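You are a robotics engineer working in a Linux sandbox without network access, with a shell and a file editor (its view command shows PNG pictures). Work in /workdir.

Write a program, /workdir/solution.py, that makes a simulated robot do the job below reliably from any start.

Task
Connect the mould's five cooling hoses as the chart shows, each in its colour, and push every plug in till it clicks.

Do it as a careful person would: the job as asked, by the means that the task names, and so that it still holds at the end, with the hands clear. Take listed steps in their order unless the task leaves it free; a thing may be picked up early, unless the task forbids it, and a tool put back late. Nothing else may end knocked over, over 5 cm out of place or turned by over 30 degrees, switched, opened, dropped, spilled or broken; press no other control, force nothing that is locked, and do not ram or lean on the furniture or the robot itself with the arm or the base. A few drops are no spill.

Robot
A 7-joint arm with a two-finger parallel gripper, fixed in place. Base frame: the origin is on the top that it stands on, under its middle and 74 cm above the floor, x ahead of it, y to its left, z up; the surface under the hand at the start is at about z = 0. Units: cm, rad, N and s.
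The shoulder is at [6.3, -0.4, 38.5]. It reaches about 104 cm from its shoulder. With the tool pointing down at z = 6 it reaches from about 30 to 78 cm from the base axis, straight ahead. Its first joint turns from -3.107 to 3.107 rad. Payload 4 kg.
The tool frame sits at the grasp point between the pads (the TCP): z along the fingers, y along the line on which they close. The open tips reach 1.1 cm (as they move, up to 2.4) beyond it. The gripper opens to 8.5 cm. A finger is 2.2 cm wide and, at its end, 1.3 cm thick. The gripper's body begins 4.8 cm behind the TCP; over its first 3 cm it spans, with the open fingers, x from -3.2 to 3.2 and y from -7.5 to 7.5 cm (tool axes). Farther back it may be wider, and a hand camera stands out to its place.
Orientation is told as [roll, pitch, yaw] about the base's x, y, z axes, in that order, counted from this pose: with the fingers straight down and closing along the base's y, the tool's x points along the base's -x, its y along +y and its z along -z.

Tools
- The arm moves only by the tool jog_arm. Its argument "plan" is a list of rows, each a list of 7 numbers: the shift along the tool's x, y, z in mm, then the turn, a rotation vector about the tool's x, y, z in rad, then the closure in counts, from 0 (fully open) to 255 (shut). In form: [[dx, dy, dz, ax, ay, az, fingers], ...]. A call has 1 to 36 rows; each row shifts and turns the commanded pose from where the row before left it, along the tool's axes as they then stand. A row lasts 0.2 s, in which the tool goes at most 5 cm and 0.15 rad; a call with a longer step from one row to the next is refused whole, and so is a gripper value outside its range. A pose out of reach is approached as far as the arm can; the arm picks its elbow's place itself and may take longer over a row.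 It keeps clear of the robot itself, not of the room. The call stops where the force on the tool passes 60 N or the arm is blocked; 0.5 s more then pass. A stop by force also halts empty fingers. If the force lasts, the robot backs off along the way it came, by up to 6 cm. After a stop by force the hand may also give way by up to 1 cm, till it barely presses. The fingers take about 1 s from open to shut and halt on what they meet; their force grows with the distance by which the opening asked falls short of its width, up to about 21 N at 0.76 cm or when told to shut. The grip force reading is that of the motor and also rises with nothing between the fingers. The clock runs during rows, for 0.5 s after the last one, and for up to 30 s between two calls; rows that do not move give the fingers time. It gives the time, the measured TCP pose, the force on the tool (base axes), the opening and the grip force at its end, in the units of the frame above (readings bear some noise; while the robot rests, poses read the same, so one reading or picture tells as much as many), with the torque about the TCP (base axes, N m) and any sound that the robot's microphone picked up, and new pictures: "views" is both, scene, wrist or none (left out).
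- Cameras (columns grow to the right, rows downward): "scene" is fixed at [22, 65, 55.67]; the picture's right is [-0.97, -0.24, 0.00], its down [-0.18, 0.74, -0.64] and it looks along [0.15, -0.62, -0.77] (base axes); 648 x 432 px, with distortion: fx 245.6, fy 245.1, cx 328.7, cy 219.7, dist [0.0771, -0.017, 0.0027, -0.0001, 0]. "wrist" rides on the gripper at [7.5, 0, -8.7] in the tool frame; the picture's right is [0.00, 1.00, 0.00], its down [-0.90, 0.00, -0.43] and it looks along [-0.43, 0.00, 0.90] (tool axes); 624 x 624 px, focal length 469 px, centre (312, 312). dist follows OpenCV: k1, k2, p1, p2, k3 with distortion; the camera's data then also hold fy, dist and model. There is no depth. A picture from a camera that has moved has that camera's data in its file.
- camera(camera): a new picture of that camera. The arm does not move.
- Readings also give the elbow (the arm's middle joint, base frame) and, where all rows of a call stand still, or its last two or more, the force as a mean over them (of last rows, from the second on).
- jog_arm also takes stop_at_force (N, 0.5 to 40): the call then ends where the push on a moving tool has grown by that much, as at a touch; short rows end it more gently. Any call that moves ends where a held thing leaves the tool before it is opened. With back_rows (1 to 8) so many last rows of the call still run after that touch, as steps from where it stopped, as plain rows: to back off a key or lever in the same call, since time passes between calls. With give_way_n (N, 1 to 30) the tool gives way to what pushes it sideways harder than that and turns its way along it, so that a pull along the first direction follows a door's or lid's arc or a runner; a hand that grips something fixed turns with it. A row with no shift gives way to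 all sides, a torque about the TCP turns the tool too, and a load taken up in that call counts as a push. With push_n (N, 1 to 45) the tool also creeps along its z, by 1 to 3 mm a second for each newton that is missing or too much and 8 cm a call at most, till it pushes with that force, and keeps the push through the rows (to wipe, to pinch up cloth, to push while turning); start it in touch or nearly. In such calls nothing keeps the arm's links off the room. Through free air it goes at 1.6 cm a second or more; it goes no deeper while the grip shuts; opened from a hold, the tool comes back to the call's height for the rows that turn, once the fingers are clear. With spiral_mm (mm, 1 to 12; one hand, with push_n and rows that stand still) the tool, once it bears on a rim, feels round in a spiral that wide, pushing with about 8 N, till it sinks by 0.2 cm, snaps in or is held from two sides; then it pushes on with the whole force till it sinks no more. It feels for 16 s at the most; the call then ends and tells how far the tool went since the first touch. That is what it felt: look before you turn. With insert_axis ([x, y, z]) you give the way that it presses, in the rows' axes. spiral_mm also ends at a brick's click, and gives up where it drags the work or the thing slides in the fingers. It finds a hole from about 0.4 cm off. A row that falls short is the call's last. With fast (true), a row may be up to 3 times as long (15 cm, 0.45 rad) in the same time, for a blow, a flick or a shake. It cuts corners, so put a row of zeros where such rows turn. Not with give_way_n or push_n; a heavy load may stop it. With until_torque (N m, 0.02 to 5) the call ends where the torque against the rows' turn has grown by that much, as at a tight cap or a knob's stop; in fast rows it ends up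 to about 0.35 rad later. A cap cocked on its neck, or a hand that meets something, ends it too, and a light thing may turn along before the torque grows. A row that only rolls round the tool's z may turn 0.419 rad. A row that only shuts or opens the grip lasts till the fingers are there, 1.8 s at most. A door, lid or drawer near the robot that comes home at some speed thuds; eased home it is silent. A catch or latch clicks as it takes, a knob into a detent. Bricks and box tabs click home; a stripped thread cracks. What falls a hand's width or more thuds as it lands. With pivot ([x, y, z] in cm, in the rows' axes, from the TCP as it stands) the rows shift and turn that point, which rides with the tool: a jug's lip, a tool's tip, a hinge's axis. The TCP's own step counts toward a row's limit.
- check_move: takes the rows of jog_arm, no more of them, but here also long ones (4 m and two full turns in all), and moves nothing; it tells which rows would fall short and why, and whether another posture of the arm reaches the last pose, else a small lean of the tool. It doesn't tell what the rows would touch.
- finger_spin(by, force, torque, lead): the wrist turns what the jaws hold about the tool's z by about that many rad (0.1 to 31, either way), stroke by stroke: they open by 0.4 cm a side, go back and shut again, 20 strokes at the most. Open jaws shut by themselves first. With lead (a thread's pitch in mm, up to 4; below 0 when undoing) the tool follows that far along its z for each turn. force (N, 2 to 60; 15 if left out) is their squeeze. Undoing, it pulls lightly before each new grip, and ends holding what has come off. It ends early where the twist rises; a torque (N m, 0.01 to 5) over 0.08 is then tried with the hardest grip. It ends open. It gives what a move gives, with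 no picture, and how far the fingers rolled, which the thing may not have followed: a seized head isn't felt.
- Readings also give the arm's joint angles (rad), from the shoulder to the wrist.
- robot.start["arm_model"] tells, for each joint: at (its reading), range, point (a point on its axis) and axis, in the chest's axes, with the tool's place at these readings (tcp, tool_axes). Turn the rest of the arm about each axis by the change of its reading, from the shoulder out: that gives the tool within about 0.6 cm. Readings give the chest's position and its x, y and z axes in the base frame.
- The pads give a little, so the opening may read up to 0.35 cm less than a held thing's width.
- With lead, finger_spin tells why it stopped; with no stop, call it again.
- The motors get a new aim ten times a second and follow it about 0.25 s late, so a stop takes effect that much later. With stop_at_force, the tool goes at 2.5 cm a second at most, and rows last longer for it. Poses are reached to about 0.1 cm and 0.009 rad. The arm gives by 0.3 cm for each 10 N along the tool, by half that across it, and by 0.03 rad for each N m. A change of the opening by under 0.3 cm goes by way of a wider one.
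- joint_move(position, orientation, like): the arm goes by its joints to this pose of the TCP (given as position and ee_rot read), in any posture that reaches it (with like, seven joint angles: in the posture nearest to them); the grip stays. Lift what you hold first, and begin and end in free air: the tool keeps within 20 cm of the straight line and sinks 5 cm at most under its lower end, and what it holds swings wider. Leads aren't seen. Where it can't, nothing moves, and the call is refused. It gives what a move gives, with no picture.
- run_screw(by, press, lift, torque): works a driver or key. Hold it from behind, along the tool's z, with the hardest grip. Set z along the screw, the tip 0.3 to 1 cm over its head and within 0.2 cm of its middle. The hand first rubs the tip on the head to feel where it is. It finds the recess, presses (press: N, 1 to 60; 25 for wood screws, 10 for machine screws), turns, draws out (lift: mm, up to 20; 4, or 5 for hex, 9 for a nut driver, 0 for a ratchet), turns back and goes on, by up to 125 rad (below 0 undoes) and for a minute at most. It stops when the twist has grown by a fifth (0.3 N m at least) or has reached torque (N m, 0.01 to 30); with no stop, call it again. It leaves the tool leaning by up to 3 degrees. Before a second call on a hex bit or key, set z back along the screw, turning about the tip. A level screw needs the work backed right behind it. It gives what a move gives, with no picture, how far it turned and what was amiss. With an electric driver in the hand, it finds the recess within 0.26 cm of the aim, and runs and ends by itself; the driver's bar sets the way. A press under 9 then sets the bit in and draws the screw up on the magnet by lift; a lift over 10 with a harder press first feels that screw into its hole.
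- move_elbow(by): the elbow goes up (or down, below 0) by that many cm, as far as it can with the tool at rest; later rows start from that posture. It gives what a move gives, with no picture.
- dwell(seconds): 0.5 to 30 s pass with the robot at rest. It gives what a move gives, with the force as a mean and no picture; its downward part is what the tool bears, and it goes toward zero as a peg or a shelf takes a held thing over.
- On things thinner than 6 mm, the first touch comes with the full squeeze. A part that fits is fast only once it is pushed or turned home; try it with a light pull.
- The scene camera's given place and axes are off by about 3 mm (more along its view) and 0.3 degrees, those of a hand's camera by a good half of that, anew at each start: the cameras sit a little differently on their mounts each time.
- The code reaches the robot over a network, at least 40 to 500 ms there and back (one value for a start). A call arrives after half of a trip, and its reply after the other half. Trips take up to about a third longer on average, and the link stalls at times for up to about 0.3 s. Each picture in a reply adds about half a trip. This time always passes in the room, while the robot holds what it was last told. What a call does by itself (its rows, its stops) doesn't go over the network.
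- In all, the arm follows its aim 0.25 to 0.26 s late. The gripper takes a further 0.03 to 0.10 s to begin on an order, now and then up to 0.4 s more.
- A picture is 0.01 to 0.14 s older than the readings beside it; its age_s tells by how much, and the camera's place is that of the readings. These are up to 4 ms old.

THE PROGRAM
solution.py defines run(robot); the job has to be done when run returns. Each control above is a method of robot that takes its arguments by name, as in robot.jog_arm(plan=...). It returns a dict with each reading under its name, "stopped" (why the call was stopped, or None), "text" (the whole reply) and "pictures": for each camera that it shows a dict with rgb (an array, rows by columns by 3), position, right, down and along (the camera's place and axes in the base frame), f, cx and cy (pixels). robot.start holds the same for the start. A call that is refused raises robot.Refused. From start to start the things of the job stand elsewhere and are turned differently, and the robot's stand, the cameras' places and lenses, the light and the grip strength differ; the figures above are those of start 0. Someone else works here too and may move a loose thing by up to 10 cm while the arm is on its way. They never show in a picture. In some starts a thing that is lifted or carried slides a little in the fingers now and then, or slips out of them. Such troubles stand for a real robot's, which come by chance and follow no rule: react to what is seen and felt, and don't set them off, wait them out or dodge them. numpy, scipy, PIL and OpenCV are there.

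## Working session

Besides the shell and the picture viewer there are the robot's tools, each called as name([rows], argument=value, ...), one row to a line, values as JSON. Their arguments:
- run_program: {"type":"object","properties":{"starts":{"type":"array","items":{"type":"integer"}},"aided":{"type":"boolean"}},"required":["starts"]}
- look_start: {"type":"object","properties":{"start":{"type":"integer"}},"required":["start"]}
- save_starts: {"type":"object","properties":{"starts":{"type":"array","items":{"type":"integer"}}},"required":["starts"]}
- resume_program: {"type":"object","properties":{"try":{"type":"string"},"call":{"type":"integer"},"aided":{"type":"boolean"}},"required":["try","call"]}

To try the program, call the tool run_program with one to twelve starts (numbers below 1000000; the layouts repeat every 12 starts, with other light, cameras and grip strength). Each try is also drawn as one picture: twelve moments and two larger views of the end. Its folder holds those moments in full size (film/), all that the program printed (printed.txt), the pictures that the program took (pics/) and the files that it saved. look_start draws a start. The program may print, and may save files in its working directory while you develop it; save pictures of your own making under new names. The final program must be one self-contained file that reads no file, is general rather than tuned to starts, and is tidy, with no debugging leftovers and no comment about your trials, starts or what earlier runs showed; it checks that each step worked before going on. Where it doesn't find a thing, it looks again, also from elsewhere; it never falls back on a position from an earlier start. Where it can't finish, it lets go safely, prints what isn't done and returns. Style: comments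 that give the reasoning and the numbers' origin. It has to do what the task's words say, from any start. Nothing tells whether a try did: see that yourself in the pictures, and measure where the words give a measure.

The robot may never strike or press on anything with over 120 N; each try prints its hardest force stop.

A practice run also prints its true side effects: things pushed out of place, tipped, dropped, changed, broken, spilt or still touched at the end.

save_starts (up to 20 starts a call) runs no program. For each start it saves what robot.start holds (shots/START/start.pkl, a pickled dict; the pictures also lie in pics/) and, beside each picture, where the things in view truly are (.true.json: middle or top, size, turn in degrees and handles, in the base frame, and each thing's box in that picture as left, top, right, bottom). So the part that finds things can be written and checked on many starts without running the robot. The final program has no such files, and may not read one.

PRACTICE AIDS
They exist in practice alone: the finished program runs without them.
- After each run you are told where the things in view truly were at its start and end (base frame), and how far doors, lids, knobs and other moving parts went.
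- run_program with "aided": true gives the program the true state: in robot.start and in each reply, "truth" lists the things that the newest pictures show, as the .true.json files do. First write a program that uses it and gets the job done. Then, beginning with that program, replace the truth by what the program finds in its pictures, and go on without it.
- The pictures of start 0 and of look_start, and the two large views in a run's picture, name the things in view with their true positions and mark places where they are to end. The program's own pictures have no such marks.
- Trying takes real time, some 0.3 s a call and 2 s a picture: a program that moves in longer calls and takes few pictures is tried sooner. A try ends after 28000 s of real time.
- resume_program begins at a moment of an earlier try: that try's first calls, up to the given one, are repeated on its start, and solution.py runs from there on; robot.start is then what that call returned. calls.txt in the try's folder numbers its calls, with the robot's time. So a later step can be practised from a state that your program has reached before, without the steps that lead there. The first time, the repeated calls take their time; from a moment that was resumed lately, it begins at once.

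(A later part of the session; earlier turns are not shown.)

```bash
cd /workdir; python3 -c "
import json,numpy as np
for i in range(4,12):
    t=json.load(open(f'shots/{i}/pics/000_scene.true.json'))['things']
    print(i,len(t))
    s=''
    for x in t:
        if x['name']=='hose plug': c=x['centre']; s+=f' {c} r{np.hypot(c[0],c[1]):.0f} t{x[\"tilt\"]}'
        elif 'chart' in x['name']: s+='\n'+str(x)
        else: s+='\n   '+x['name'][:5]+f' top{x[\"top_z\"]}'
    print(s[1:])
"; grep -l chart shots/*/pics/*.true.json; python3 -c "
import importlib.metadata as m
print([ (d.name,d.version) for d in m.distributions()])"
```

```text
4 16
   blue  top0.8 [35.5, 78.1, 0.8] r86 t90 [2.3, 44.8, 0.8] r45 t90
   red h top0.8 [36.1, 73.5, 0.8] r82 t90 [-2.8, 34.6, 0.8] r35 t90
   blue  top1.3 [48.2, 69.3, 0.8] r84 t90 [9.8, 42.5, 0.8] r44 t90
   black top0.8 [38.7, 65.7, 0.8] r76 t90 [20.1, 40.9, 0.8] r46 t90
   red h top0.8 [45.1, 74.6, 0.8] r87 t90 [8.5, 33.7, 0.8] r35 t90
{'name': 'hose chart', 'centre': [62.1, 40.9, 13.3], 'size': [42.0, 19.3, 26.5], 'yaw': -149.0, 'tilt': 0, 'foot_top_z': [0.0, 26.5], 'box': [337, -7, 548, 200]}
5 16
   blue  top0.8 [43.1, 65.3, 0.8] r78 t90 [10.0, 32.0, 0.8] r34 t90
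   red h top1.9 [49.5, 62.7, 0.8] r80 t90 [18.7, 17.4, 0.8] r26 t90
   blue  top1.2 [59.3, 56.1, 0.8] r82 t90 [19.3, 32.6, 0.8] r38 t90
   black top1.3 [51.2, 51.0, 0.8] r72 t89 [30.8, 27.6, 0.8] r41 t90
   red h top0.8 [56.3, 61.0, 0.8] r83 t90 [16.1, 23.9, 0.8] r29 t90
{'name': 'hose chart', 'centre': [77.6, 39.8, 13.3], 'size': [42.0, 19.3, 26.5], 'yaw': -117.0, 'tilt': 0, 'foot_top_z': [0.0, 26.5], 'box': [-16, 127, 178, 377]}
6 15
   blue  top0.8 [29.7, 65.9, 0.8] r72 t90 [-2.4, 31.5, 0.8] r32 t90
   red h top0.8 [31.9, 63.2, 0.8] r71 t90 [-6.7, 24.0, 0.8] r25 t90
   blue  top0.8 [33.5, 59.2, 0.8] r68 t90 [0.2, 25.9, 0.8] r26 t90
   black top1.7 [34.7, 50.4, 0.8] r61 t90 [8.4, 34.7, 1.4] r36 t86
   red h top0.8 [42.5, 65.5, 0.8] r78 t90 [7.0, 23.4, 0.8] r24 t90
7 15
   blue  top0.8 [40.4, 80.6, 0.8] r90 t90 [5.9, 48.7, 0.8] r49 t90
   red h top2.0 [41.6, 61.4, 1.1] r74 t77 [0.0, 27.7, 0.8] r28 t90
   blue  top1.2 [37.6, 67.2, 0.8] r77 t90 [1.5, 37.7, 0.8] r38 t90
   black top0.8 [37.0, 58.8, 0.8] r69 t90 [15.7, 36.3, 0.8] r40 t90
   red h top0.8 [41.3, 69.2, 0.8] r81 t90 [6.0, 26.9, 0.8] r28 t90
8 15
   blue  top0.8 [69.5, -40.8, 0.8] r81 t90 [39.9, -4.7, 0.8] r40 t90
   red h top1.2 [64.9, -27.7, 0.8] r71 t88 [23.5, 6.6, 0.8] r24 t90
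   blue  top0.8 [54.4, -29.4, 0.8] r62 t90 [19.1, 1.8, 0.8] r19 t90
   black top1.2 [46.1, -35.2, 0.8] r58 t90 [26.9, -10.9, 0.9] r29 t86
   red h top0.8 [57.4, -38.8, 0.8] r69 t90 [14.6, -4.9, 0.8] r15 t90
9 15
   blue  top0.8 [79.1, -47.7, 0.8] r92 t90 [43.8, -16.6, 0.8] r47 t90
   red h top0.8 [65.6, -41.4, 0.8] r78 t90 [28.4, -1.0, 0.8] r28 t90
   blue  top0.8 [61.5, -43.2, 0.8] r75 t90 [22.4, -17.1, 0.8] r28 t90
   black top0.8 [39.1, -31.1, 0.8] r50 t90
   red h top0.8 [69.6, -48.4, 0.8] r85 t90 [28.0, -12.4, 0.8] r31 t90
{'name': 'hose chart', 'centre': [31.5, -72.8, 13.3], 'size': [42.0, 19.3, 26.5], 'yaw': 138.0, 'tilt': 0, 'foot_top_z': [0.0, 26.5], 'box': [348, 177, 438, 258]}
10 16
   blue  top0.8 [85.4, 25.2, 0.8] r89 t90 [38.4, 25.2, 0.8] r46 t90
   red h top0.8 [71.2, 21.9, 0.8] r74 t90 [16.2, 23.1, 0.8] r28 t90
   blue  top0.8 [70.5, 18.2, 0.8] r73 t90 [23.5, 18.2, 0.8] r30 t90
   black top0.8 [74.9, 14.7, 0.8] r76 t90 [44.0, 12.4, 0.8] r46 t90
   red h top0.8 [76.9, 12.8, 0.8] r78 t90 [22.0, 11.1, 0.8] r25 t90
{'name': 'hose chart', 'centre': [83.8, -24.6, 13.3], 'size': [42.0, 19.3, 26.5], 'yaw': 163.0, 'tilt': 0, 'foot_top_z': [0.0, 26.5], 'box': [135, 91, 294, 225]}
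11 14
   blue  top0.8 [33.0, -10.0, 0.8] r34 t90 [80.1, -10.4, 0.8] r81 t90
   red h top0.8 [24.9, 3.4, 0.8] r25 t90 [79.8, 3.8, 0.8] r80 t90
   blue  top10.2 [60.5, -7.6, 0.9] r61 t88
   black top0.8 [37.9, 7.1, 0.8] r39 t90 [68.9, 5.5, 0.8] r69 t90
   red h top0.8 [18.6, -6.8, 0.8] r20 t90 [72.6, 0.2, 0.8] r73 t90
shots/10/pics/000_scene.true.json
shots/10/pics/000_wrist.true.json
shots/4/pics/000_scene.true.json
shots/4/pics/000_wrist.true.json
shots/5/pics/000_scene.true.json
shots/5/pics/000_wrist.true.json
shots/9/pics/000_scene.true.json
shots/9/pics/000_wrist.true.json
[('opencv-python-headless', '4.12.0.88'), ('PyOpenGL', '3.1.10'), ('scipy', '1.16.1'), ('pillow', '12.3.0'), ('fsspec', '2024.12.0'), ('numpy', '2.3.5'), ('absl-py', '2.2.2'), ('glfw', '2.10.0'), ('mujoco', '3.10.0'), ('etils', '1.12.0'), ('typing_extensions', '4.15.0'), ('importlib_resources', '6.4.4'), ('zipp', '3.21.0')]
```

```bash
mkdir -p /workdir/dev && cd /workdir/dev && cat > base0.py <<'EOF'
import math, time, pickle, os
import numpy as np, cv2
from scipy.spatial.transform import Rotation as Rot
np.set_printoptions(precision=2, suppress=True, linewidth=160)
R_DOWN = np.diag([-1.0, 1.0, -1.0])
UP = np.array([0, 0, 1.0])
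def unit(v):
    v = np.asarray(v, float); return v / (np.linalg.norm(v) + 1e-12)
def rot_of(r): return Rot.from_euler('xyz', r['ee_rot']).as_matrix() @ R_DOWN
def euler_of(R): return Rot.from_matrix(R @ R_DOWN).as_euler('xyz')
def frame(z, x):
    z = unit(z); x = unit(np.asarray(x, float) - z * np.dot(x, z))
    return np.column_stack([x, np.cross(z, x), z])
class Arm:
    def __init__(s, robot):
        s.robot = robot; s.grip = 0; s.take(robot.start)
        pic = robot.start['pictures']['wrist']
        s.cam_p = s.R.T @ (np.array(pic['position']) - s.p)
        s.cam_R = s.R.T @ np.column_stack([pic['right'], pic['down'], pic['along']])
    def take(s, r):
        s.r = r; s.p = np.array(r['position'], float); s.R = rot_of(r); s.q = np.array(r['joint angles'])
        return r
    def rows(s, poses, step=4.0, turn=0.12):
        p, R = s.p, s.R; out = []
        for p1, R1 in poses:
            p1 = np.asarray(p1, float)
            w = Rot.from_matrix(R.T @ R1).as_rotvec()
            n = max(1, int(math.ceil(max(np.linalg.norm(p1 - p) / step, np.linalg.norm(w) / turn))))
            dR = Rot.from_rotvec(w / n).as_matrix(); dp = (p1 - p) / n
            for _ in range(n):
                out.append([*(10 * R.T @ dp), *(w / n), s.grip]); R = R @ dR
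            p = p1
        return [[float(v) for v in r] for r in out]
    def go(s, p, R=None, step=4.0, turn=0.12, **kw):
        R = s.R if R is None else R
        rows = s.rows([(p, R)], step, turn)
        while len(rows) > 36:
            s.take(s.robot.jog_arm(plan=rows[:36])); rows = s.rows([(p, R)], step, turn)
        r = s.take(s.robot.jog_arm(plan=rows, **kw))
        print('go', np.asarray(p, float), 'err', s.p - p, 'rot %.3f' % np.linalg.norm(Rot.from_matrix(s.R.T @ R).as_rotvec()), 'F', r['wrist_force'], 'T', r['ft_torque'], 'op', r['opening'], r['stopped'], 'q', s.q, 't', r['time'], r.get('sound', ''))
        return r
    def fingers(s, c, **kw):
        s.grip = c
        r = s.take(s.robot.jog_arm(plan=[[0, 0, 0, 0, 0, 0, c]], **kw))
        print('fingers', c, r['opening'], r['grip_force'], r['wrist_force'], r['stopped'])
        return r
    def cam_pose(s, eye, target, down):
        z = unit(np.asarray(target, float) - eye); y = unit(np.asarray(down, float) - z * np.dot(down, z))
        R = np.column_stack([np.cross(y, z), y, z]) @ s.cam_R.T
        R = Rot.from_matrix(R).as_matrix()
        return np.asarray(eye, float) - R @ s.cam_p, R
    def snap(s, name='wrist'):
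        r = s.robot.camera(camera=name)
        return r['pictures'][name]
EOF
cat > e1.py <<'EOF'
def run(robot):
    print(os.getcwd(), os.listdir('.'))
    a = Arm(robot)
    print(a.cam_p, a.cam_R)
    r = robot.camera(camera='wrist'); print(r.keys()); print(r['text'])
    log = []
    for eye, tgt in [([38, 18, 62], [38, 18, 0]), ([48, 10, 36], [48, 10, 0]), ([48, 24, 32], [48, 10, 9]), ([36, 10, 32], [48, 10, 9]), ([26, 8, 30], [26, 8, 0]), ([26, 20, 28], [26, 8, 6]), ([55, 31, 19], [55, 31, 0])]:
        p, R = a.cam_pose(np.array(eye, float), tgt, [1, 0, 0])
        r = a.go(p, R, views='wrist'); log.append(r)
    print(r['text'])
    for c in (60, 120, 160, 200, 230, 255):
        log.append(a.fingers(c, views='wrist' if c in (160, 255) else 'none'))
    print(robot.check_move(plan=[[0, 0, -900, 0, 0, 0, 0]]))
    print(robot.check_move(plan=[[0, 0, -50, 0, 0, 0, 0]]))
    pickle.dump(log, open('log.pkl', 'wb'))
EOF
cat base0.py e1.py > ../solution.py
```

```text
(no output)
```

run_program(starts=[0], aided=true)

```text
start 0: the program ran to its end; ended at 23 s after 16 calls; force stops 0; side effects: none; picture: runs/003_start0/film.png
truly, at the start (base frame, cm): blue hose middle [38.4, 35.4, 0.8]; hose plug middle [61.6, 36.7, 0.8], turned 137.0 degrees; hose plug middle [16.4, 28.3, 1.5], turned -86.0 degrees; red hose middle [34.2, 33.9, 0.5]; hose plug middle [61.7, 32.8, 0.8], turned 160.0 degrees; hose plug middle [6.9, 36.7, 0.8], turned 174.0 degrees; blue hose middle [31.4, 28.6, 0.5]; hose plug middle [54.9, 28.8, 0.8], turned 7.0 degrees; hose plug middle [7.9, 28.9, 0.8], turned -7.0 degrees; black hose middle [36.4, 19.0, 0.5]; hose plug middle [51.9, 18.6, 0.8], turned 5.0 degrees; hose plug middle [20.9, 20.1, 0.8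], turned -5.0 degrees; red hose middle [40.8, 21.1, 0.5]; hose plug middle [68.2, 17.8, 0.8], turned 143.0 degrees; hose plug middle [13.5, 24.3, 0.8], turned 180.0 degrees
truly, at the end (base frame, cm): blue hose middle [38.4, 35.4, 0.8]; hose plug middle [61.6, 36.7, 0.8], turned 137.0 degrees; hose plug middle [16.4, 28.3, 1.5], turned -86.0 degrees; red hose middle [34.2, 33.9, 0.5]; hose plug middle [61.7, 32.8, 0.8], turned 160.0 degrees; hose plug middle [6.9, 36.7, 0.8], turned 174.0 degrees; blue hose middle [31.4, 28.6, 0.5]; hose plug middle [54.9, 28.8, 0.8], turned 7.0 degrees; hose plug middle [7.9, 28.9, 0.8], turned -7.0 degrees; black hose middle [36.4, 19.0, 0.5]; hose plug middle [51.9, 18.6, 0.8], turned 5.0 degrees; hose plug middle [20.9, 20.1, 0.8], turned -5.0 degrees; red hose middle [40.8, 21.1, 0.5]; hose plug middle [68.2, 17.8, 0.8], turned 143.0 degrees; hose plug middle [13.5, 24.3, 0.8], turned 180.0 degrees; hose chart middle [62.0, -6.5, 13.3], turned 178.0 degrees
, -0.192, -0.087] rad about the base axes)', 'would fall short': 'row 1 (row 1: joint 4 at its end (1 is at the shoulder); short by 2.1 cm and 0.0 rad; no clear posture reaches the last pose from here; it does with the tool turned by [0.175, -0.192, -0.087] rad about the base axes)', 'truth': [{'name': 'blue hose', 'centre': [38.4, 35.4, 0.8], 'corners': [[59.1, 36.8, 0.8], [18.5, 29.6, 1.6], [18.5, 29.6, 1.6], [59.1, 36.8, 0.8]], 'top_z': 1.6}, {'name': 'hose plug', 'centre': [61.6, 36.7, 0.8], 'size': [1.5, 1.8, 5.4], 'yaw': 137.0, 'tilt': 90, 'foot_top_z': [0.0, 1.5]}, {'name': 'hose plug', 'centre': [16.4, 28.3, 1.5], 'size': [1.5, 1.8, 5.4], 'yaw': -86.0, 'tilt': 87, 'foot_top_z': [0.5, 2.5]}, {'name': 'red hose', 'centre': [34.2, 33.9, 0.5], 'corners': [[9.4, 36.5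, 0.8], [9.4, 36.5, 0.8], [59.2, 33.0, 0.8], [59.2, 33.0, 0.8]], 'top_z': 0.8}, {'name': 'hose plug', 'centre': [61.7, 32.8, 0.8], 'size': [1.5, 1.8, 5.4], 'yaw': 160.0, 'tilt': 90, 'foot_top_z': [0.0, 1.5]}, {'name': 'hose plug', 'centre': [6.9, 36.7, 0.8], 'size': [1.5, 1.8, 5.4], 'yaw': 174.0, 'tilt': 90, 'foot_top_z': [0.0, 1.5]}, {'name': 'blue hose', 'centre': [31.4, 28.6, 0.5], 'corners': [[52.4, 28.8, 0.8], [10.4, 28.8, 0.8], [10.4, 28.8, 0.8], [52.4, 28.8, 0.8]], 'top_z': 0.8}, {'name': 'hose plug', 'centre': [54.9, 28.8, 0.8], 'size': [1.5, 1.8, 5.4], 'yaw': 7.0, 'tilt': 90, 'foot_top_z': [0.0, 1.5]}, {'name': 'hose plug', 'centre': [7.9, 28.9, 0.8], 'size': [1.5, 1.8, 5.4], 'yaw': -7.0, 'tilt': 90, 'foot_top_z': [0.0, 1.5]}, {'name': 'black hose', 'centre': [36.4, 19.0, 0.5], 'corners': [[23.4, 19.9, 0.8], [23.4, 19.9, 0.8], [49.4, 18.6, 0.8], [49.4, 18.6, 0.8]], 'top_z': 0.8}, {'name': 'hose plug', 'centre': [51.9, 18.6, 0.8], 'size': [1.5, 1.8, 5.4], 'yaw': 5.0, 'tilt': 90, 'foot_top_z': [0.0, 1.5]}, {'name': 'hose plug', 'centre': [20.9, 20.1, 0.8], 'size': [1.5, 1.8, 5.4], 'yaw': -5.0, 'tilt': 90, 'foot_top_z': [0.0, 1.5]}, {'name': 'red hose', 'centre': [40.8, 21.1, 0.5], 'corners': [[16.0, 23.9, 0.8], [16.0, 23.9, 0.8], [65.7, 18.2, 0.8], [65.7, 18.2, 0.8]], 'top_z': 0.8}, {'name': 'hose plug', 'centre': [68.2, 17.8, 0.8], 'size': [1.5, 1.8, 5.4], 'yaw': 143.0, 'tilt': 90, 'foot_top_z': [0.0, 1.5]}, {'name': 'hose plug', 'centre': [13.5, 24.3, 0.8], 'size': [1.5, 1.8, 5.4], 'yaw': 180.0, 'tilt': 90, 'foot_top_z': [0.0, 1.5]}, {'name': 'hose chart', 'centre': [62.0, -6.5, 13.3], 'size': [42.0, 19.3, 26.5], 'yaw': 178.0, 'tilt': 0, 'foot_top_z': [0.0, 26.5]}], 'pictures': {}}
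```

```bash
cd /workdir/runs/003_start0; ls . pics; cut -c1-420 printed.txt; cat calls.txt | cut -c1-200 | head -5
```

```text
.:
calls.txt
film
film.png
log.pkl
pics
printed.txt
solution.py

pics:
000_scene.json
000_scene.png
000_wrist.json
000_wrist.png
001_wrist.json
001_wrist.png
002_wrist.json
002_wrist.png
003_wrist.json
003_wrist.png
005_wrist.json
005_wrist.png
006_wrist.json
006_wrist.png
007_wrist.json
007_wrist.png
009_wrist.json
009_wrist.png
010_wrist.json
010_wrist.png
014_wrist.json
014_wrist.png
017_wrist.json
017_wrist.png
/workdir/runs/003_start0 ['.link', 'solution.py', 'printed.txt', 'pics']
[ 7.46 -0.04 -8.7 ] [[-0.   -0.9  -0.43]
 [ 1.   -0.   -0.  ]
 [ 0.   -0.43  0.9 ]]
dict_keys(['stopped', 'text', 'taken', 'truth', 'pictures'])
taken
go [40.98 18.05 50.93] err [-0.02 -0.06  0.22] rot 0.038 F [0.4, 0.4, 0.9] T [0.03, -0.01, 0.0] op 8.54 None q [-0.01  0.57 -0.78  0.96  0.11  2.05  2.44] t 3.5 
go [50.98 10.05 24.93] err [-0.69 -0.26 -0.37] rot 0.037 F [-0.2, -0.3, 1.4] T [-0.01, 0.0, 0.0] op 8.54 None q [-0.07  0.91 -0.52  1.19  0.25  1.59  2.72] t 6.1 
go [50.98 18.29 22.52] err [-0.07 -0.1   0.01] rot 0.006 F [-0.1, 0.4, -0.1] T [-0.03, 0.0, 0.0] op 8.54 None q [ 0.4   1.12 -0.33  0.83  0.43  1.9   2.36] t 7.8 
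go [43.76 10.05 23.57] err [-0.02  0.01  0.09] rot 0.004 F [0.6, 0.3, -0.2] T [-0.05, -0.02, 0.01] op 8.54 None q [-0.14  0.46 -0.55  1.97  0.35  0.77  2.54] t 9.9 
go [28.98  8.05 18.93] err [-0.03 -0.18 -0.05] rot 0.006 F [-0.4, 0.2, 0.6] T [-0.02, 0.05, 0.0] op 8.54 None q [-0.2   0.64 -0.58  2.07  0.22  0.96  2.63] t 11.6 
go [28.98 14.74 18.26] err [-0.03  0.09  0.03] rot 0.006 F [0.7, -0.7, 0.9] T [0.0, 0.0, -0.02] op 8.54 None q [ 0.39  0.81 -0.41  1.8   0.31  1.28  2.04] t 13.4 
go [57.98 31.05  7.93] err [ 0.14  0.01 -0.03] rot 0.006 F [0.0, -0.4, -0.3] T [0.03, 0.01, -0.01] op 8.54 None q [ 0.38  1.5  -0.48  0.3   0.27  1.77  2.62] t 16.3 
time: 16.3
position: [58.12, 31.06, 7.9]
ee_rot: [0.002, 0.452, 0.002]
wrist_force: [0.0, -0.4, -0.3]
ft_torque: [0.03, 0.01, -0.01]
opening: 8.54
grip_force: 0.1
joint angles: [0.382, 1.504, -0.483, 0.298, 0.269, 1.766, 2.621]
elbow: [45.1, 15.16, 41.92]
joints allow a turn about the tool's z of: [5.76, -0.349]
chest position: [-0.02, 0.01, 38.45]
chest axes: [[1.0, 0.0, 0.0], [0.0, 1.0, 0.0], [0.0, 0.0, 1.0]]
fingers 60 6.52 0.0 [-0.1, -1.1, -0.1] None
fingers 120 4.51 0.1 [0.0, 0.0, -0.1] None
fingers 160 3.17 0.0 [-0.2, -0.8, 0.8] None
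fingers 200 1.8 0.0 [0.0, -0.1, 0.0] None
fingers 230 0.88 0.1 [0.2, -0.3, -0.1] None
fingers 255 0.01 14.9 [0.6, -0.2, -0.1] None
{'stopped': None, 'text': 'would fall short: row 1 (row 1: joint 4 at its end (1 is at the shoulder); short by 87.1 cm and 0.0 rad; no clear posture reaches the last pose from here)', 'would fall short': 'row 1 (row 1: joint 4 at its end (1 is at the shoulder); short by 87.1 cm and 0.0 rad; no clear posture reaches the last pose from here)', 'truth': [{'name': 'blue hose', 'centre': [38.4, 35.4, 0.8], 'corners': [[59
{'stopped': None, 'text': 'would fall short: row 1 (row 1: joint 4 at its end (1 is at the shoulder); short by 2.1 cm and 0.0 rad; no clear posture reaches the last pose from here; it does with the tool turned by [0.175, -0.192, -0.087] rad about the base axes)', 'would fall short': 'row 1 (row 1: joint 4 at its end (1 is at the shoulder); short by 2.1 cm and 0.0 rad; no clear posture reaches the last pose from here;
1 0.1 s camera
2 3.5 s jog_arm
3 6.1 s jog_arm
4 7.8 s jog_arm
5 9.9 s jog_arm
```

```bash
cd /workdir; cat > dev/mont.py <<'EOF'
import sys,cv2,numpy as np
out=sys.argv[1]; cols=int(sys.argv[2]); size=int(sys.argv[3]); ims=[]
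for f in sys.argv[4:]:
    im=cv2.imread(f); h,w=im.shape[:2]; im=cv2.resize(im,(size,int(size*h/w)),interpolation=cv2.INTER_AREA)
    cv2.putText(im,f.split('/')[-1][:14],(4,16),0,0.5,(0,255,255),1); ims.append(im)
H=max(i.shape[0] for i in ims); ims=[np.pad(i,((0,H-i.shape[0]),(0,0),(0,0))) for i in ims]
while len(ims)%cols: ims.append(np.zeros_like(ims[0]))
cv2.imwrite(out,np.vstack([np.hstack(ims[i:i+cols]) for i in range(0,len(ims),cols)]))
EOF
python3 dev/mont.py v/m.png 3 624 $(ls runs/003_start0/pics/*wrist.png | tail -9)
```

```text
(no output)
```

View /workdir/v/m.png

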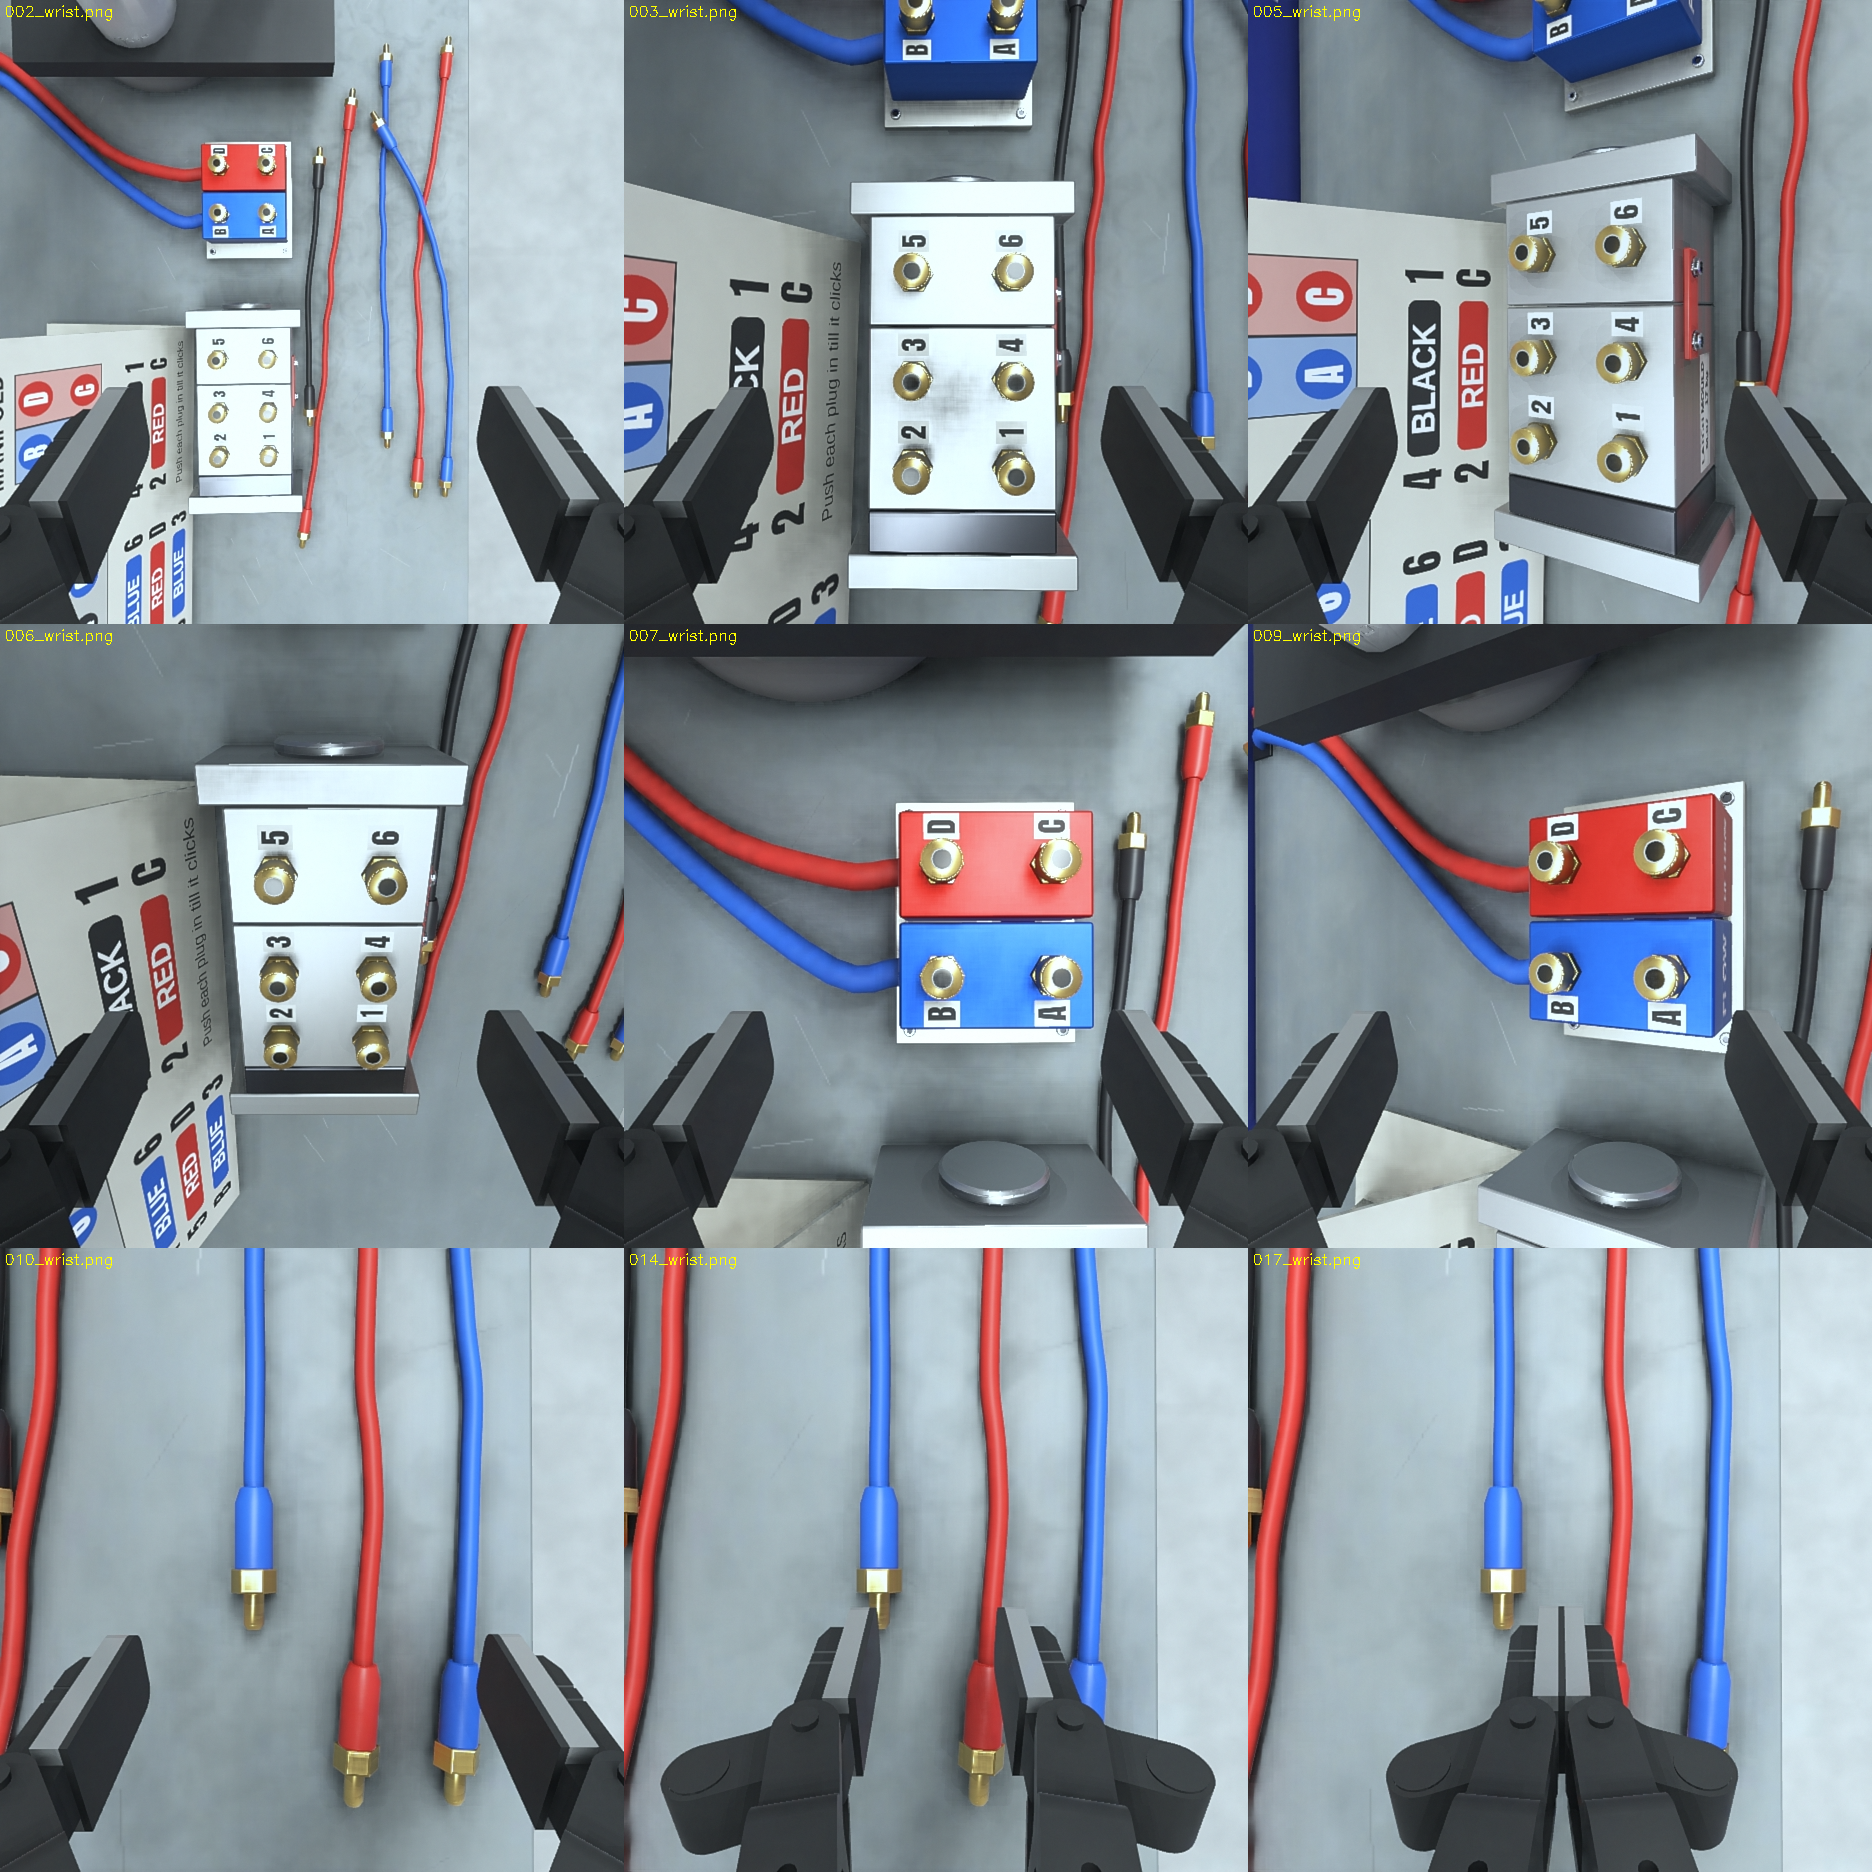

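```bash
cd /workdir; cat > dev/u.py <<'EOF'
import json,numpy as np,cv2,glob,pickle
np.set_printoptions(precision=2,suppress=True,linewidth=160)
def load(f):
    f=f.replace('.png','').replace('.json','')
    d=json.load(open(f+'.json')); d={k:(np.array(v) if isinstance(v,list) else v) for k,v in d.items()}
    d['rgb']=cv2.imread(f+'.png')[...,::-1].copy(); return d
def ray(d,u,v):
    r=d['along']+d['right']*(u-d['cx'])/d['f']+d['down']*(v-d['cy'])/d['f']; return r/np.linalg.norm(r)
def onz(d,u,v,z):
    r=ray(d,u,v); return d['position']+r*(z-d['position'][2])/r[2]
def proj(d,P):
    Q=np.asarray(P,float)-d['position']; z=Q@d['along']
    return np.stack([d['cx']+d['f']*(Q@d['right'])/z,d['cy']+d['f']*(Q@d['down'])/z],-1)
def tri(obs):
    A=np.zeros((3,3));b=np.zeros(3)
    for d,u,v in obs:
        r=ray(d,u,v);M=np.eye(3)-np.outer(r,r);A+=M;b+=M@d['position']
    P=np.linalg.solve(A,b); return P,np.array([proj(d,P)-[u,v] for d,u,v in obs]).ravel()
def crop(im,u,v,h,s):
    im=np.pad(im,((h,h),(h,h),(0,0))); u=int(u);v=int(v)
    return cv2.resize(im[v:v+2*h,u:u+2*h],None,fx=s,fy=s,interpolation=cv2.INTER_CUBIC)
EOF
cd dev; python3 -c "
from u import *
P='../runs/003_start0/pics/'
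d={k:load(P+f'{k:03d}_wrist') for k in (2,3,5,6,7,9,10,14,17)}
for n,o in dict(s5=[(3,288,271),(5,278,253),(6,273,261)],s6=[(3,392,270),(5,366,245),(6,387,261)],s3=[(3,287,383),(5,279,357),(6,277,364)],s4=[(3,391,383),(5,366,363),(6,380,364)],s2=[(3,287,476),(5,279,444),(6,281,433)],s1=[(3,392,478),(5,367,464),(6,371,433)],D=[(7,317,235),(9,300,237),(2,217,163)],C=[(7,436,234),(9,407,227),(2,268,162)],B=[(7,318,354),(9,300,350),(2,218,212)],A=[(7,436,354),(9,406,354),(2,268,212)],
  top_a=[(3,247,325),(5,261,305),(6,232,299)],top_b=[(3,431,325),(5,429,302),(6,426,300)],pl1=[(3,227,183),(5,244,175),(6,196,141)],pl2=[(3,450,183),(5,447,135),(6,468,141)],pl3=[(3,454,589),(5,451,602),(6,418,490)],man1=[(7,278,188),(9,282,194),(2,202,143)],man2=[(7,277,403),(9,282,394),(2,203,241)],man3=[(7,469,403),(9,461,412),(2,287,241)],base=[(7,589,32),(2,334,77)]).items():
    print(n,*tri([(d[k],u,v) for k,u,v in o]))
for n,(u,v) in dict(back=(254,239),sl=(254,258),hex0=(254,322),hex1=(254,345),tip=(254,382),l=(235,290),r=(273,290),hl=(245,200),hr=(265,200),nl=(244,360),nr=(265,360),xl=(231,333),xr=(277,333)).items(): print(n,onz(d[10],u,v,0.76))
im=np.vstack([np.hstack([crop(d[5]['rgb'],366,363,60,5),crop(d[7]['rgb'],436,234,60,5),crop(d[9]['rgb'],406,354,60,5)]),np.hstack([crop(d[6]['rgb'],380,364,60,5),crop(d[10]['rgb'],254,310,100,3),crop(d[3]['rgb'],392,270,60,5)])])
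cv2.imwrite('../v/m.png',im[...,::-1])
"
```

```text
s5 [44.61  8.11  9.9 ] [-0.43  0.26 -0.97  0.82  1.44 -1.27]
s6 [44.57 13.8  10.07] [-0.67  0.4  -0.2  -0.09  0.9  -0.24]
s3 [50.7   8.13  9.99] [ 0.24 -0.87 -1.86  2.51  1.23 -2.04]
s4 [50.66 13.8  10.18] [ 0.79 -0.71 -0.4   1.16 -0.5  -0.43]
s2 [55.68  8.19 10.11] [ 0.65 -1.27 -1.65  2.54  0.4  -1.6 ]
s1 [55.81 13.75 10.04] [-1.36 -0.12 -0.41  0.52  1.42 -0.32]
D [22.22  8.09  7.46] [-0.55 -0.81 -0.64 -0.22  0.51  0.46]
C [22.21 13.82  7.73] [ 1.22 -0.94  0.9  -0.74 -0.78  0.65]
B [27.9   8.17  7.63] [ 0.14 -1.1  -1.4  -0.91  0.55  0.87]
A [27.89 13.79  7.78] [ 1.05 -1.22  0.46  0.38 -0.57  0.36]
top_a [47.57  5.58  8.24] [-0.73 -0.17 -0.73  0.88  1.44 -0.93]
top_b [47.55 16.44  8.26] [ 1.15  0.26 -1.13  0.92 -0.17 -1.19]
pl1 [39.15  4.4   8.34] [ 0.34 -0.71 -0.03  0.94 -0.21 -0.25]
pl2 [39.14 17.5   8.25] [-0.49 -0.75  0.52  0.32  0.09  0.65]
pl3 [62.5  17.58  8.46] [ 0.2  -0.3  -0.02  0.35 -0.24 -0.04]
man1 [19.52  6.12  6.06] [-0.66 -2.   -0.48  0.21  0.54  0.8 ]
man2 [30.74  5.96  5.58] [-2.06  1.27  1.13  1.13  0.37 -1.08]
man3 [30.74 15.9   5.72] [-2.02  1.44  3.4   2.81 -0.45 -1.65]
base [12.09 21.62  6.81] [ 0.   -0.04  0.02 -0.01]
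back [52.31 28.76  0.76]
sl [53.05 28.76  0.76]
hex0 [55.54 28.77  0.76]
hex1 [56.43 28.77  0.76]
tip [57.86 28.77  0.76]
l [54.29 28.03  0.76]
r [54.29 29.5   0.76]
hl [50.79 28.41  0.76]
hr [50.79 29.19  0.76]
nl [57.01 28.38  0.76]
nr [57.01 29.19  0.76]
xl [55.96 27.87  0.76]
xr [55.96 29.66  0.76]
```

View /workdir/v/m.png

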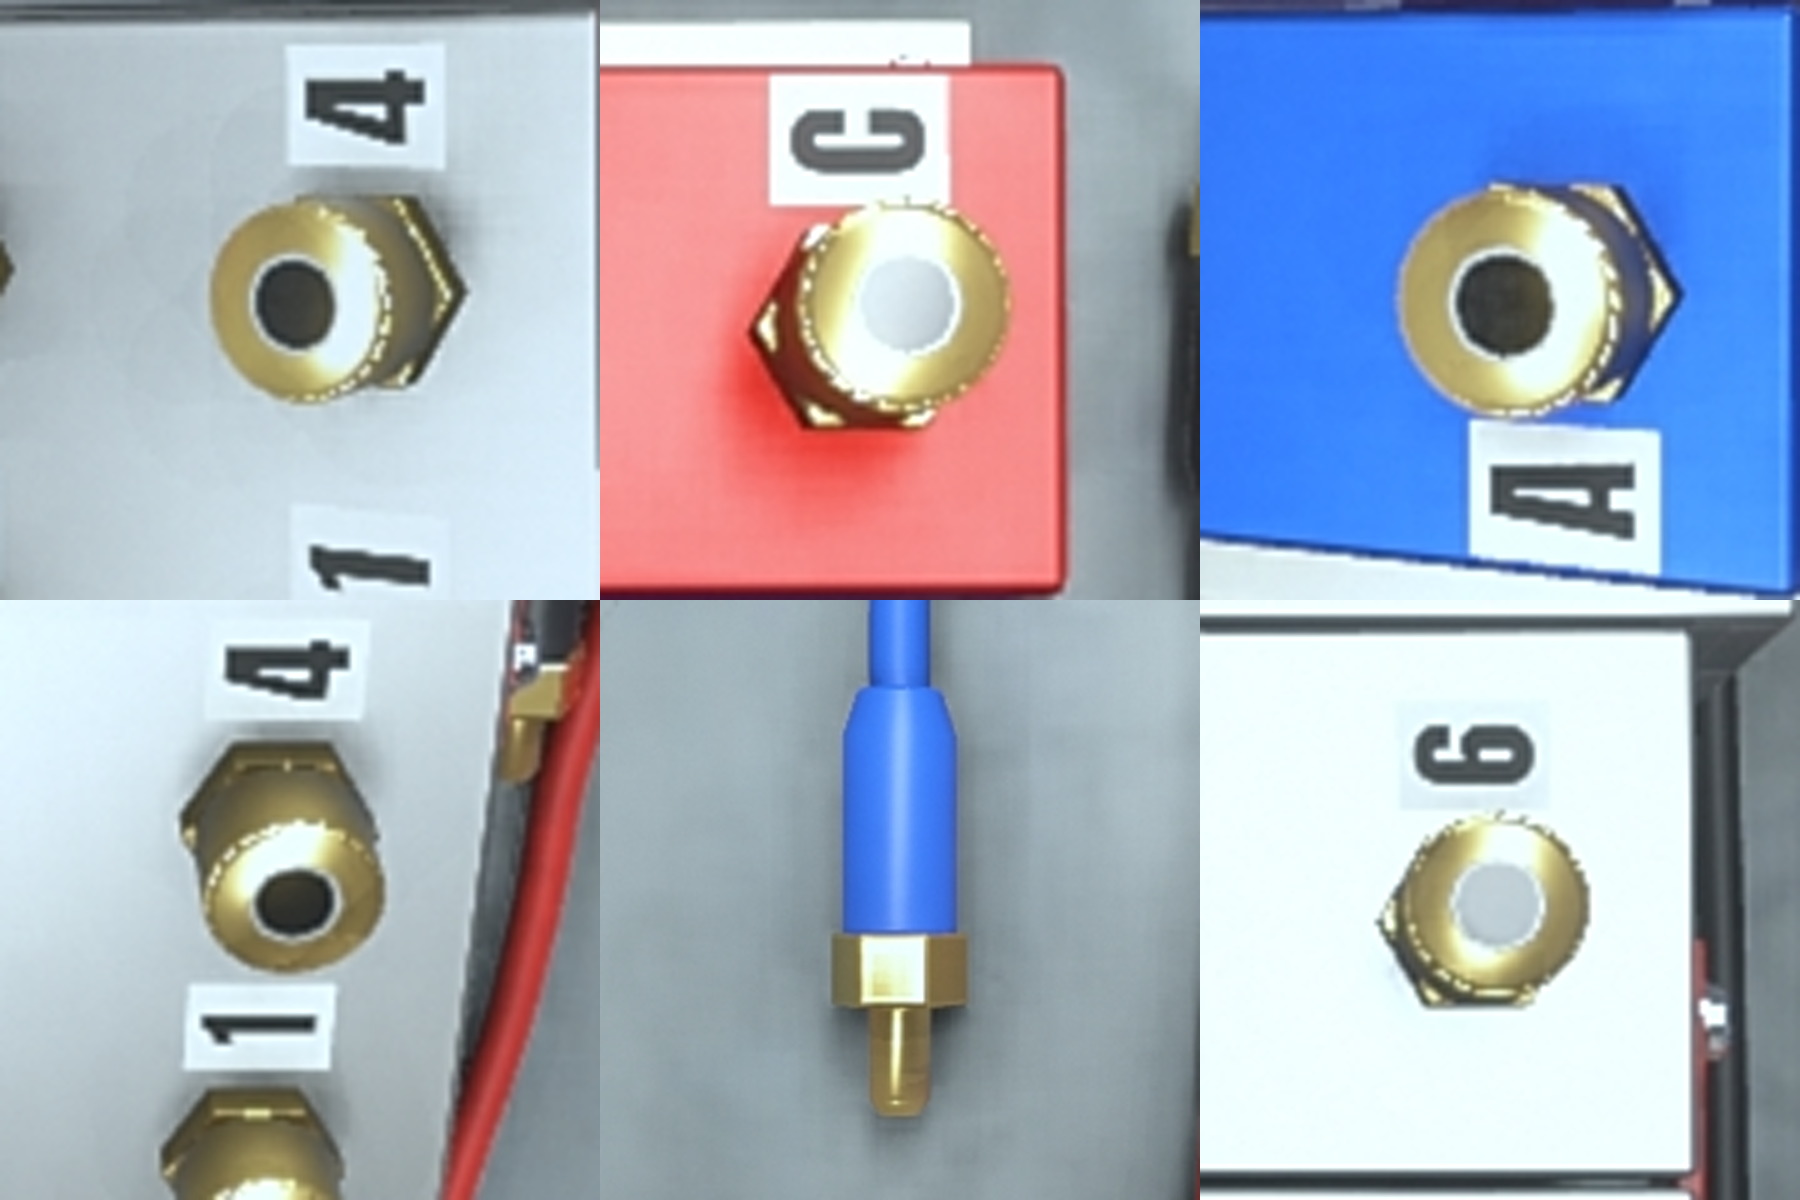

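```bash
cd /workdir/dev; cat >> base0.py <<'EOF'
def plugs_true(r):
    return [t for t in r.get('truth', []) if t['name'] == 'hose plug']
def near_true(a, P=None):
    P = a.p if P is None else P
    T = plugs_true(a.r)
    if not T: print('  no truth'); return
    t = min(T, key=lambda t: np.linalg.norm(np.array(t['centre']) - P))
    print('  true plug', t['centre'], 'tilt', t['tilt'], 'yaw', t['yaw'], t['foot_top_z'], 'in tool', a.R.T @ (np.array(t['centre']) - a.p))
def grasp_pose(c, d, th, s_corner=2.2, drop=0.62):
    d = unit(d); n = unit(-UP - d * np.dot(-UP, d))
    z = d * math.sin(th) + n * math.cos(th); x = d * math.cos(th) - n * math.sin(th)
    R = frame(z, x)
    corner = np.asarray(c, float) + d * (s_corner - 2.7) + n * drop
    return corner - R @ np.array([-1.1, 0, 2.35]), R
def upright(th, az):
    # plug points down, fingers point along the horizontal unit vector az
    d = -UP; n = unit(az)
    return frame(d * math.sin(th) + n * math.cos(th), d * math.cos(th) - n * math.sin(th))
EOF
cat > e2.py <<'EOF'
def run(robot):
    a = Arm(robot); th = math.radians(45)
    c = np.array([54.9, 28.8, 0.76]); d = np.array([1.0, 0, 0])
    p, R = grasp_pose(c, d, th)
    a.grip = 175
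    a.go(p + [0, 0, 8], R, views='wrist')
    a.go(p + [0, 0, 1.5], R, step=2)
    a.go(p, R, step=0.5, stop_at_force=6, views='wrist')
    a.fingers(255, views='both'); near_true(a)
    tip = a.R.T @ (c + 2.7 * d - a.p); print('tip', tip, 'centre', a.R.T @ (c - a.p))
    a.go(p + [0, 0, 8], R, step=2, views='both'); near_true(a)
    a.go(p + [-3, 0, 18], R, step=2, views='both'); near_true(a)
    R1 = upright(th, [-1, 0, 0]) if False else None
    # turn upright about the closing axis, then round the vertical
    R1 = upright(th, -d)
    a.go(p + [-6, 0, 20], R1, views='both'); near_true(a)
    R2 = upright(th, [0, -1, 0])
    S = np.array([50.7, 8.13, 10.05])
    a.go(S + [0, 8, 10] - R2 @ tip, R2, views='both'); near_true(a)
    a.go(S + [0, 0, 1] - R2 @ tip, R2, step=2, views='both'); near_true(a)
EOF
cat base0.py e2.py > ../solution.py
```

```text
(no output)
```

run_program(starts=[0], aided=true)

```text
start 0: the program ran to its end; ended at 12 s after 9 calls; force stops 0; side effects: none; picture: runs/004_start0/film.png
truly, at the start (base frame, cm): blue hose middle [38.4, 35.4, 0.8]; hose plug middle [61.6, 36.7, 0.8], turned 137.0 degrees; hose plug middle [16.4, 28.3, 1.5], turned -86.0 degrees; red hose middle [34.2, 33.9, 0.5]; hose plug middle [61.7, 32.8, 0.8], turned 160.0 degrees; hose plug middle [6.9, 36.7, 0.8], turned 174.0 degrees; blue hose middle [31.4, 28.6, 0.5]; hose plug middle [54.9, 28.8, 0.8], turned 7.0 degrees; hose plug middle [7.9, 28.9, 0.8], turned -7.0 degrees; black hose middle [36.4, 19.0, 0.5]; hose plug middle [51.9, 18.6, 0.8], turned 5.0 degrees; hose plug middle [20.9, 20.1, 0.8], turned -5.0 degrees; red hose middle [40.8, 21.1, 0.5]; hose plug middle [68.2, 17.8, 0.8], turned 143.0 degrees; hose plug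 middle [13.5, 24.3, 0.8], turned 180.0 degrees
truly, at the end (base frame, cm): blue hose middle [38.4, 35.4, 0.8]; hose plug middle [61.6, 36.7, 0.8], turned 137.0 degrees; hose plug middle [16.4, 28.3, 1.5], turned -86.0 degrees; red hose middle [34.2, 33.9, 0.5]; hose plug middle [61.7, 32.8, 0.8], turned 160.0 degrees; hose plug middle [6.9, 36.7, 0.8], turned 174.0 degrees; blue hose middle [31.4, 28.6, 0.5]; hose plug middle [54.9, 28.8, 0.8], turned 7.0 degrees; hose plug middle [7.9, 28.9, 0.8], turned -7.0 degrees; black hose middle [36.4, 19.0, 0.5]; hose plug middle [51.9, 18.6, 0.8], turned 5.0 degrees; hose plug middle [20.9, 20.1, 0.8], turned -5.0 degrees; red hose middle [40.8, 21.1, 0.5]; hose plug middle [68.2, 17.8, 0.8], turned 143.0 degrees; hose plug middle [13.5, 24.3, 0.8], turned 180.0 degrees; hose chart middle [62.0, -6.5, 13.3], turned 178.0 degrees
go [53.52 28.8  10.58] err [-6.85 -1.2   6.33] rot 1.083 F [0.0, 0.6, 0.8] T [0.01, -0.03, 0.01] op 2.64 None q [ 0.35  1.18 -1.16  1.81  1.59  1.68  3.06] t 4.4 
go [53.52 28.8   4.08] err [-6.82 -1.27 12.72] rot 1.082 F [-0.2, 1.1, -0.4] T [0.01, 0.0, 0.02] op 2.64 None q [ 0.35  1.18 -1.15  1.81  1.59  1.68  3.06] t 5.3 
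go [53.52 28.8   2.58] err [-6.77 -1.32 14.09] rot 1.075 F [0.8, 0.5, 0.5] T [0.0, 0.0, 0.0] op 2.64 None q [ 0.36  1.17 -1.12  1.82  1.59  1.65  3.06] t 6.2 
fingers 255 0.0 15.4 [0.4, 0.4, 0.0] None
  true plug [54.9, 28.8, 0.8] tilt 90 yaw 7.0 [0.0, 1.5] in tool [-7.21 -1.83 16.28]
tip [-6.53 -4.   17.73] centre [-7.23 -1.81 16.31]
go [53.52 28.8  10.58] err [-6.66 -1.29  6.05] rot 1.067 F [-0.1, -0.2, -0.7] T [-0.01, 0.02, -0.04] op 0.0 None q [ 0.37  1.13 -1.07  1.83  1.57  1.6   3.06] t 8.4 
  true plug [54.9, 28.8, 0.8] tilt 90 yaw 7.0 [0.0, 1.5] in tool [-7.16 -1.71 16.21]
go [50.52 28.8  20.58] err [-3.71 -1.35 -3.8 ] rot 1.067 F [0.5, 0.5, -0.3] T [0.03, -0.01, 0.03] op 0.0 None q [ 0.37  1.13 -1.07  1.83  1.57  1.6   3.06] t 9.4 
  true plug [54.9, 28.8, 0.8] tilt 90 yaw 7.0 [0.0, 1.5] in tool [-7.3  -1.58 16.34]
go [47.52 28.8  22.58] err [-0.69 -1.35 -5.8 ] rot 1.838 F [0.4, -0.2, -0.5] T [0.0, -0.02, 0.0] op 0.0 None q [ 0.37  1.13 -1.07  1.83  1.57  1.6   3.06] t 10.3 
  true plug [54.9, 28.8, 0.8] tilt 90 yaw 7.0 [0.0, 1.5] in tool [-7.31 -1.58 16.32]
go [54.7  33.28 27.97] err [ -7.87  -5.83 -11.19] rot 2.952 F [-0.3, 0.5, 0.6] T [0.01, -0.01, -0.01] op 0.0 None q [ 0.37  1.13 -1.07  1.83  1.57  1.6   3.06] t 11.3 
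  true plug [54.9, 28.8, 0.8] tilt 90 yaw 7.0 [0.0, 1.5] in tool [-7.31 -1.58 16.32]
go [54.7  25.28 18.97] err [-7.87  2.17 -2.19] rot 2.952 F [-0.3, 1.1, 0.3] T [-0.01, -0.01, 0.0] op 0.0 None q [ 0.37  1.13 -1.07  1.83  1.57  1.6   3.06] t 12.3 
  true plug [54.9, 28.8, 0.8] tilt 90 yaw 7.0 [0.0, 1.5] in tool [-7.31 -1.58 16.32]
```

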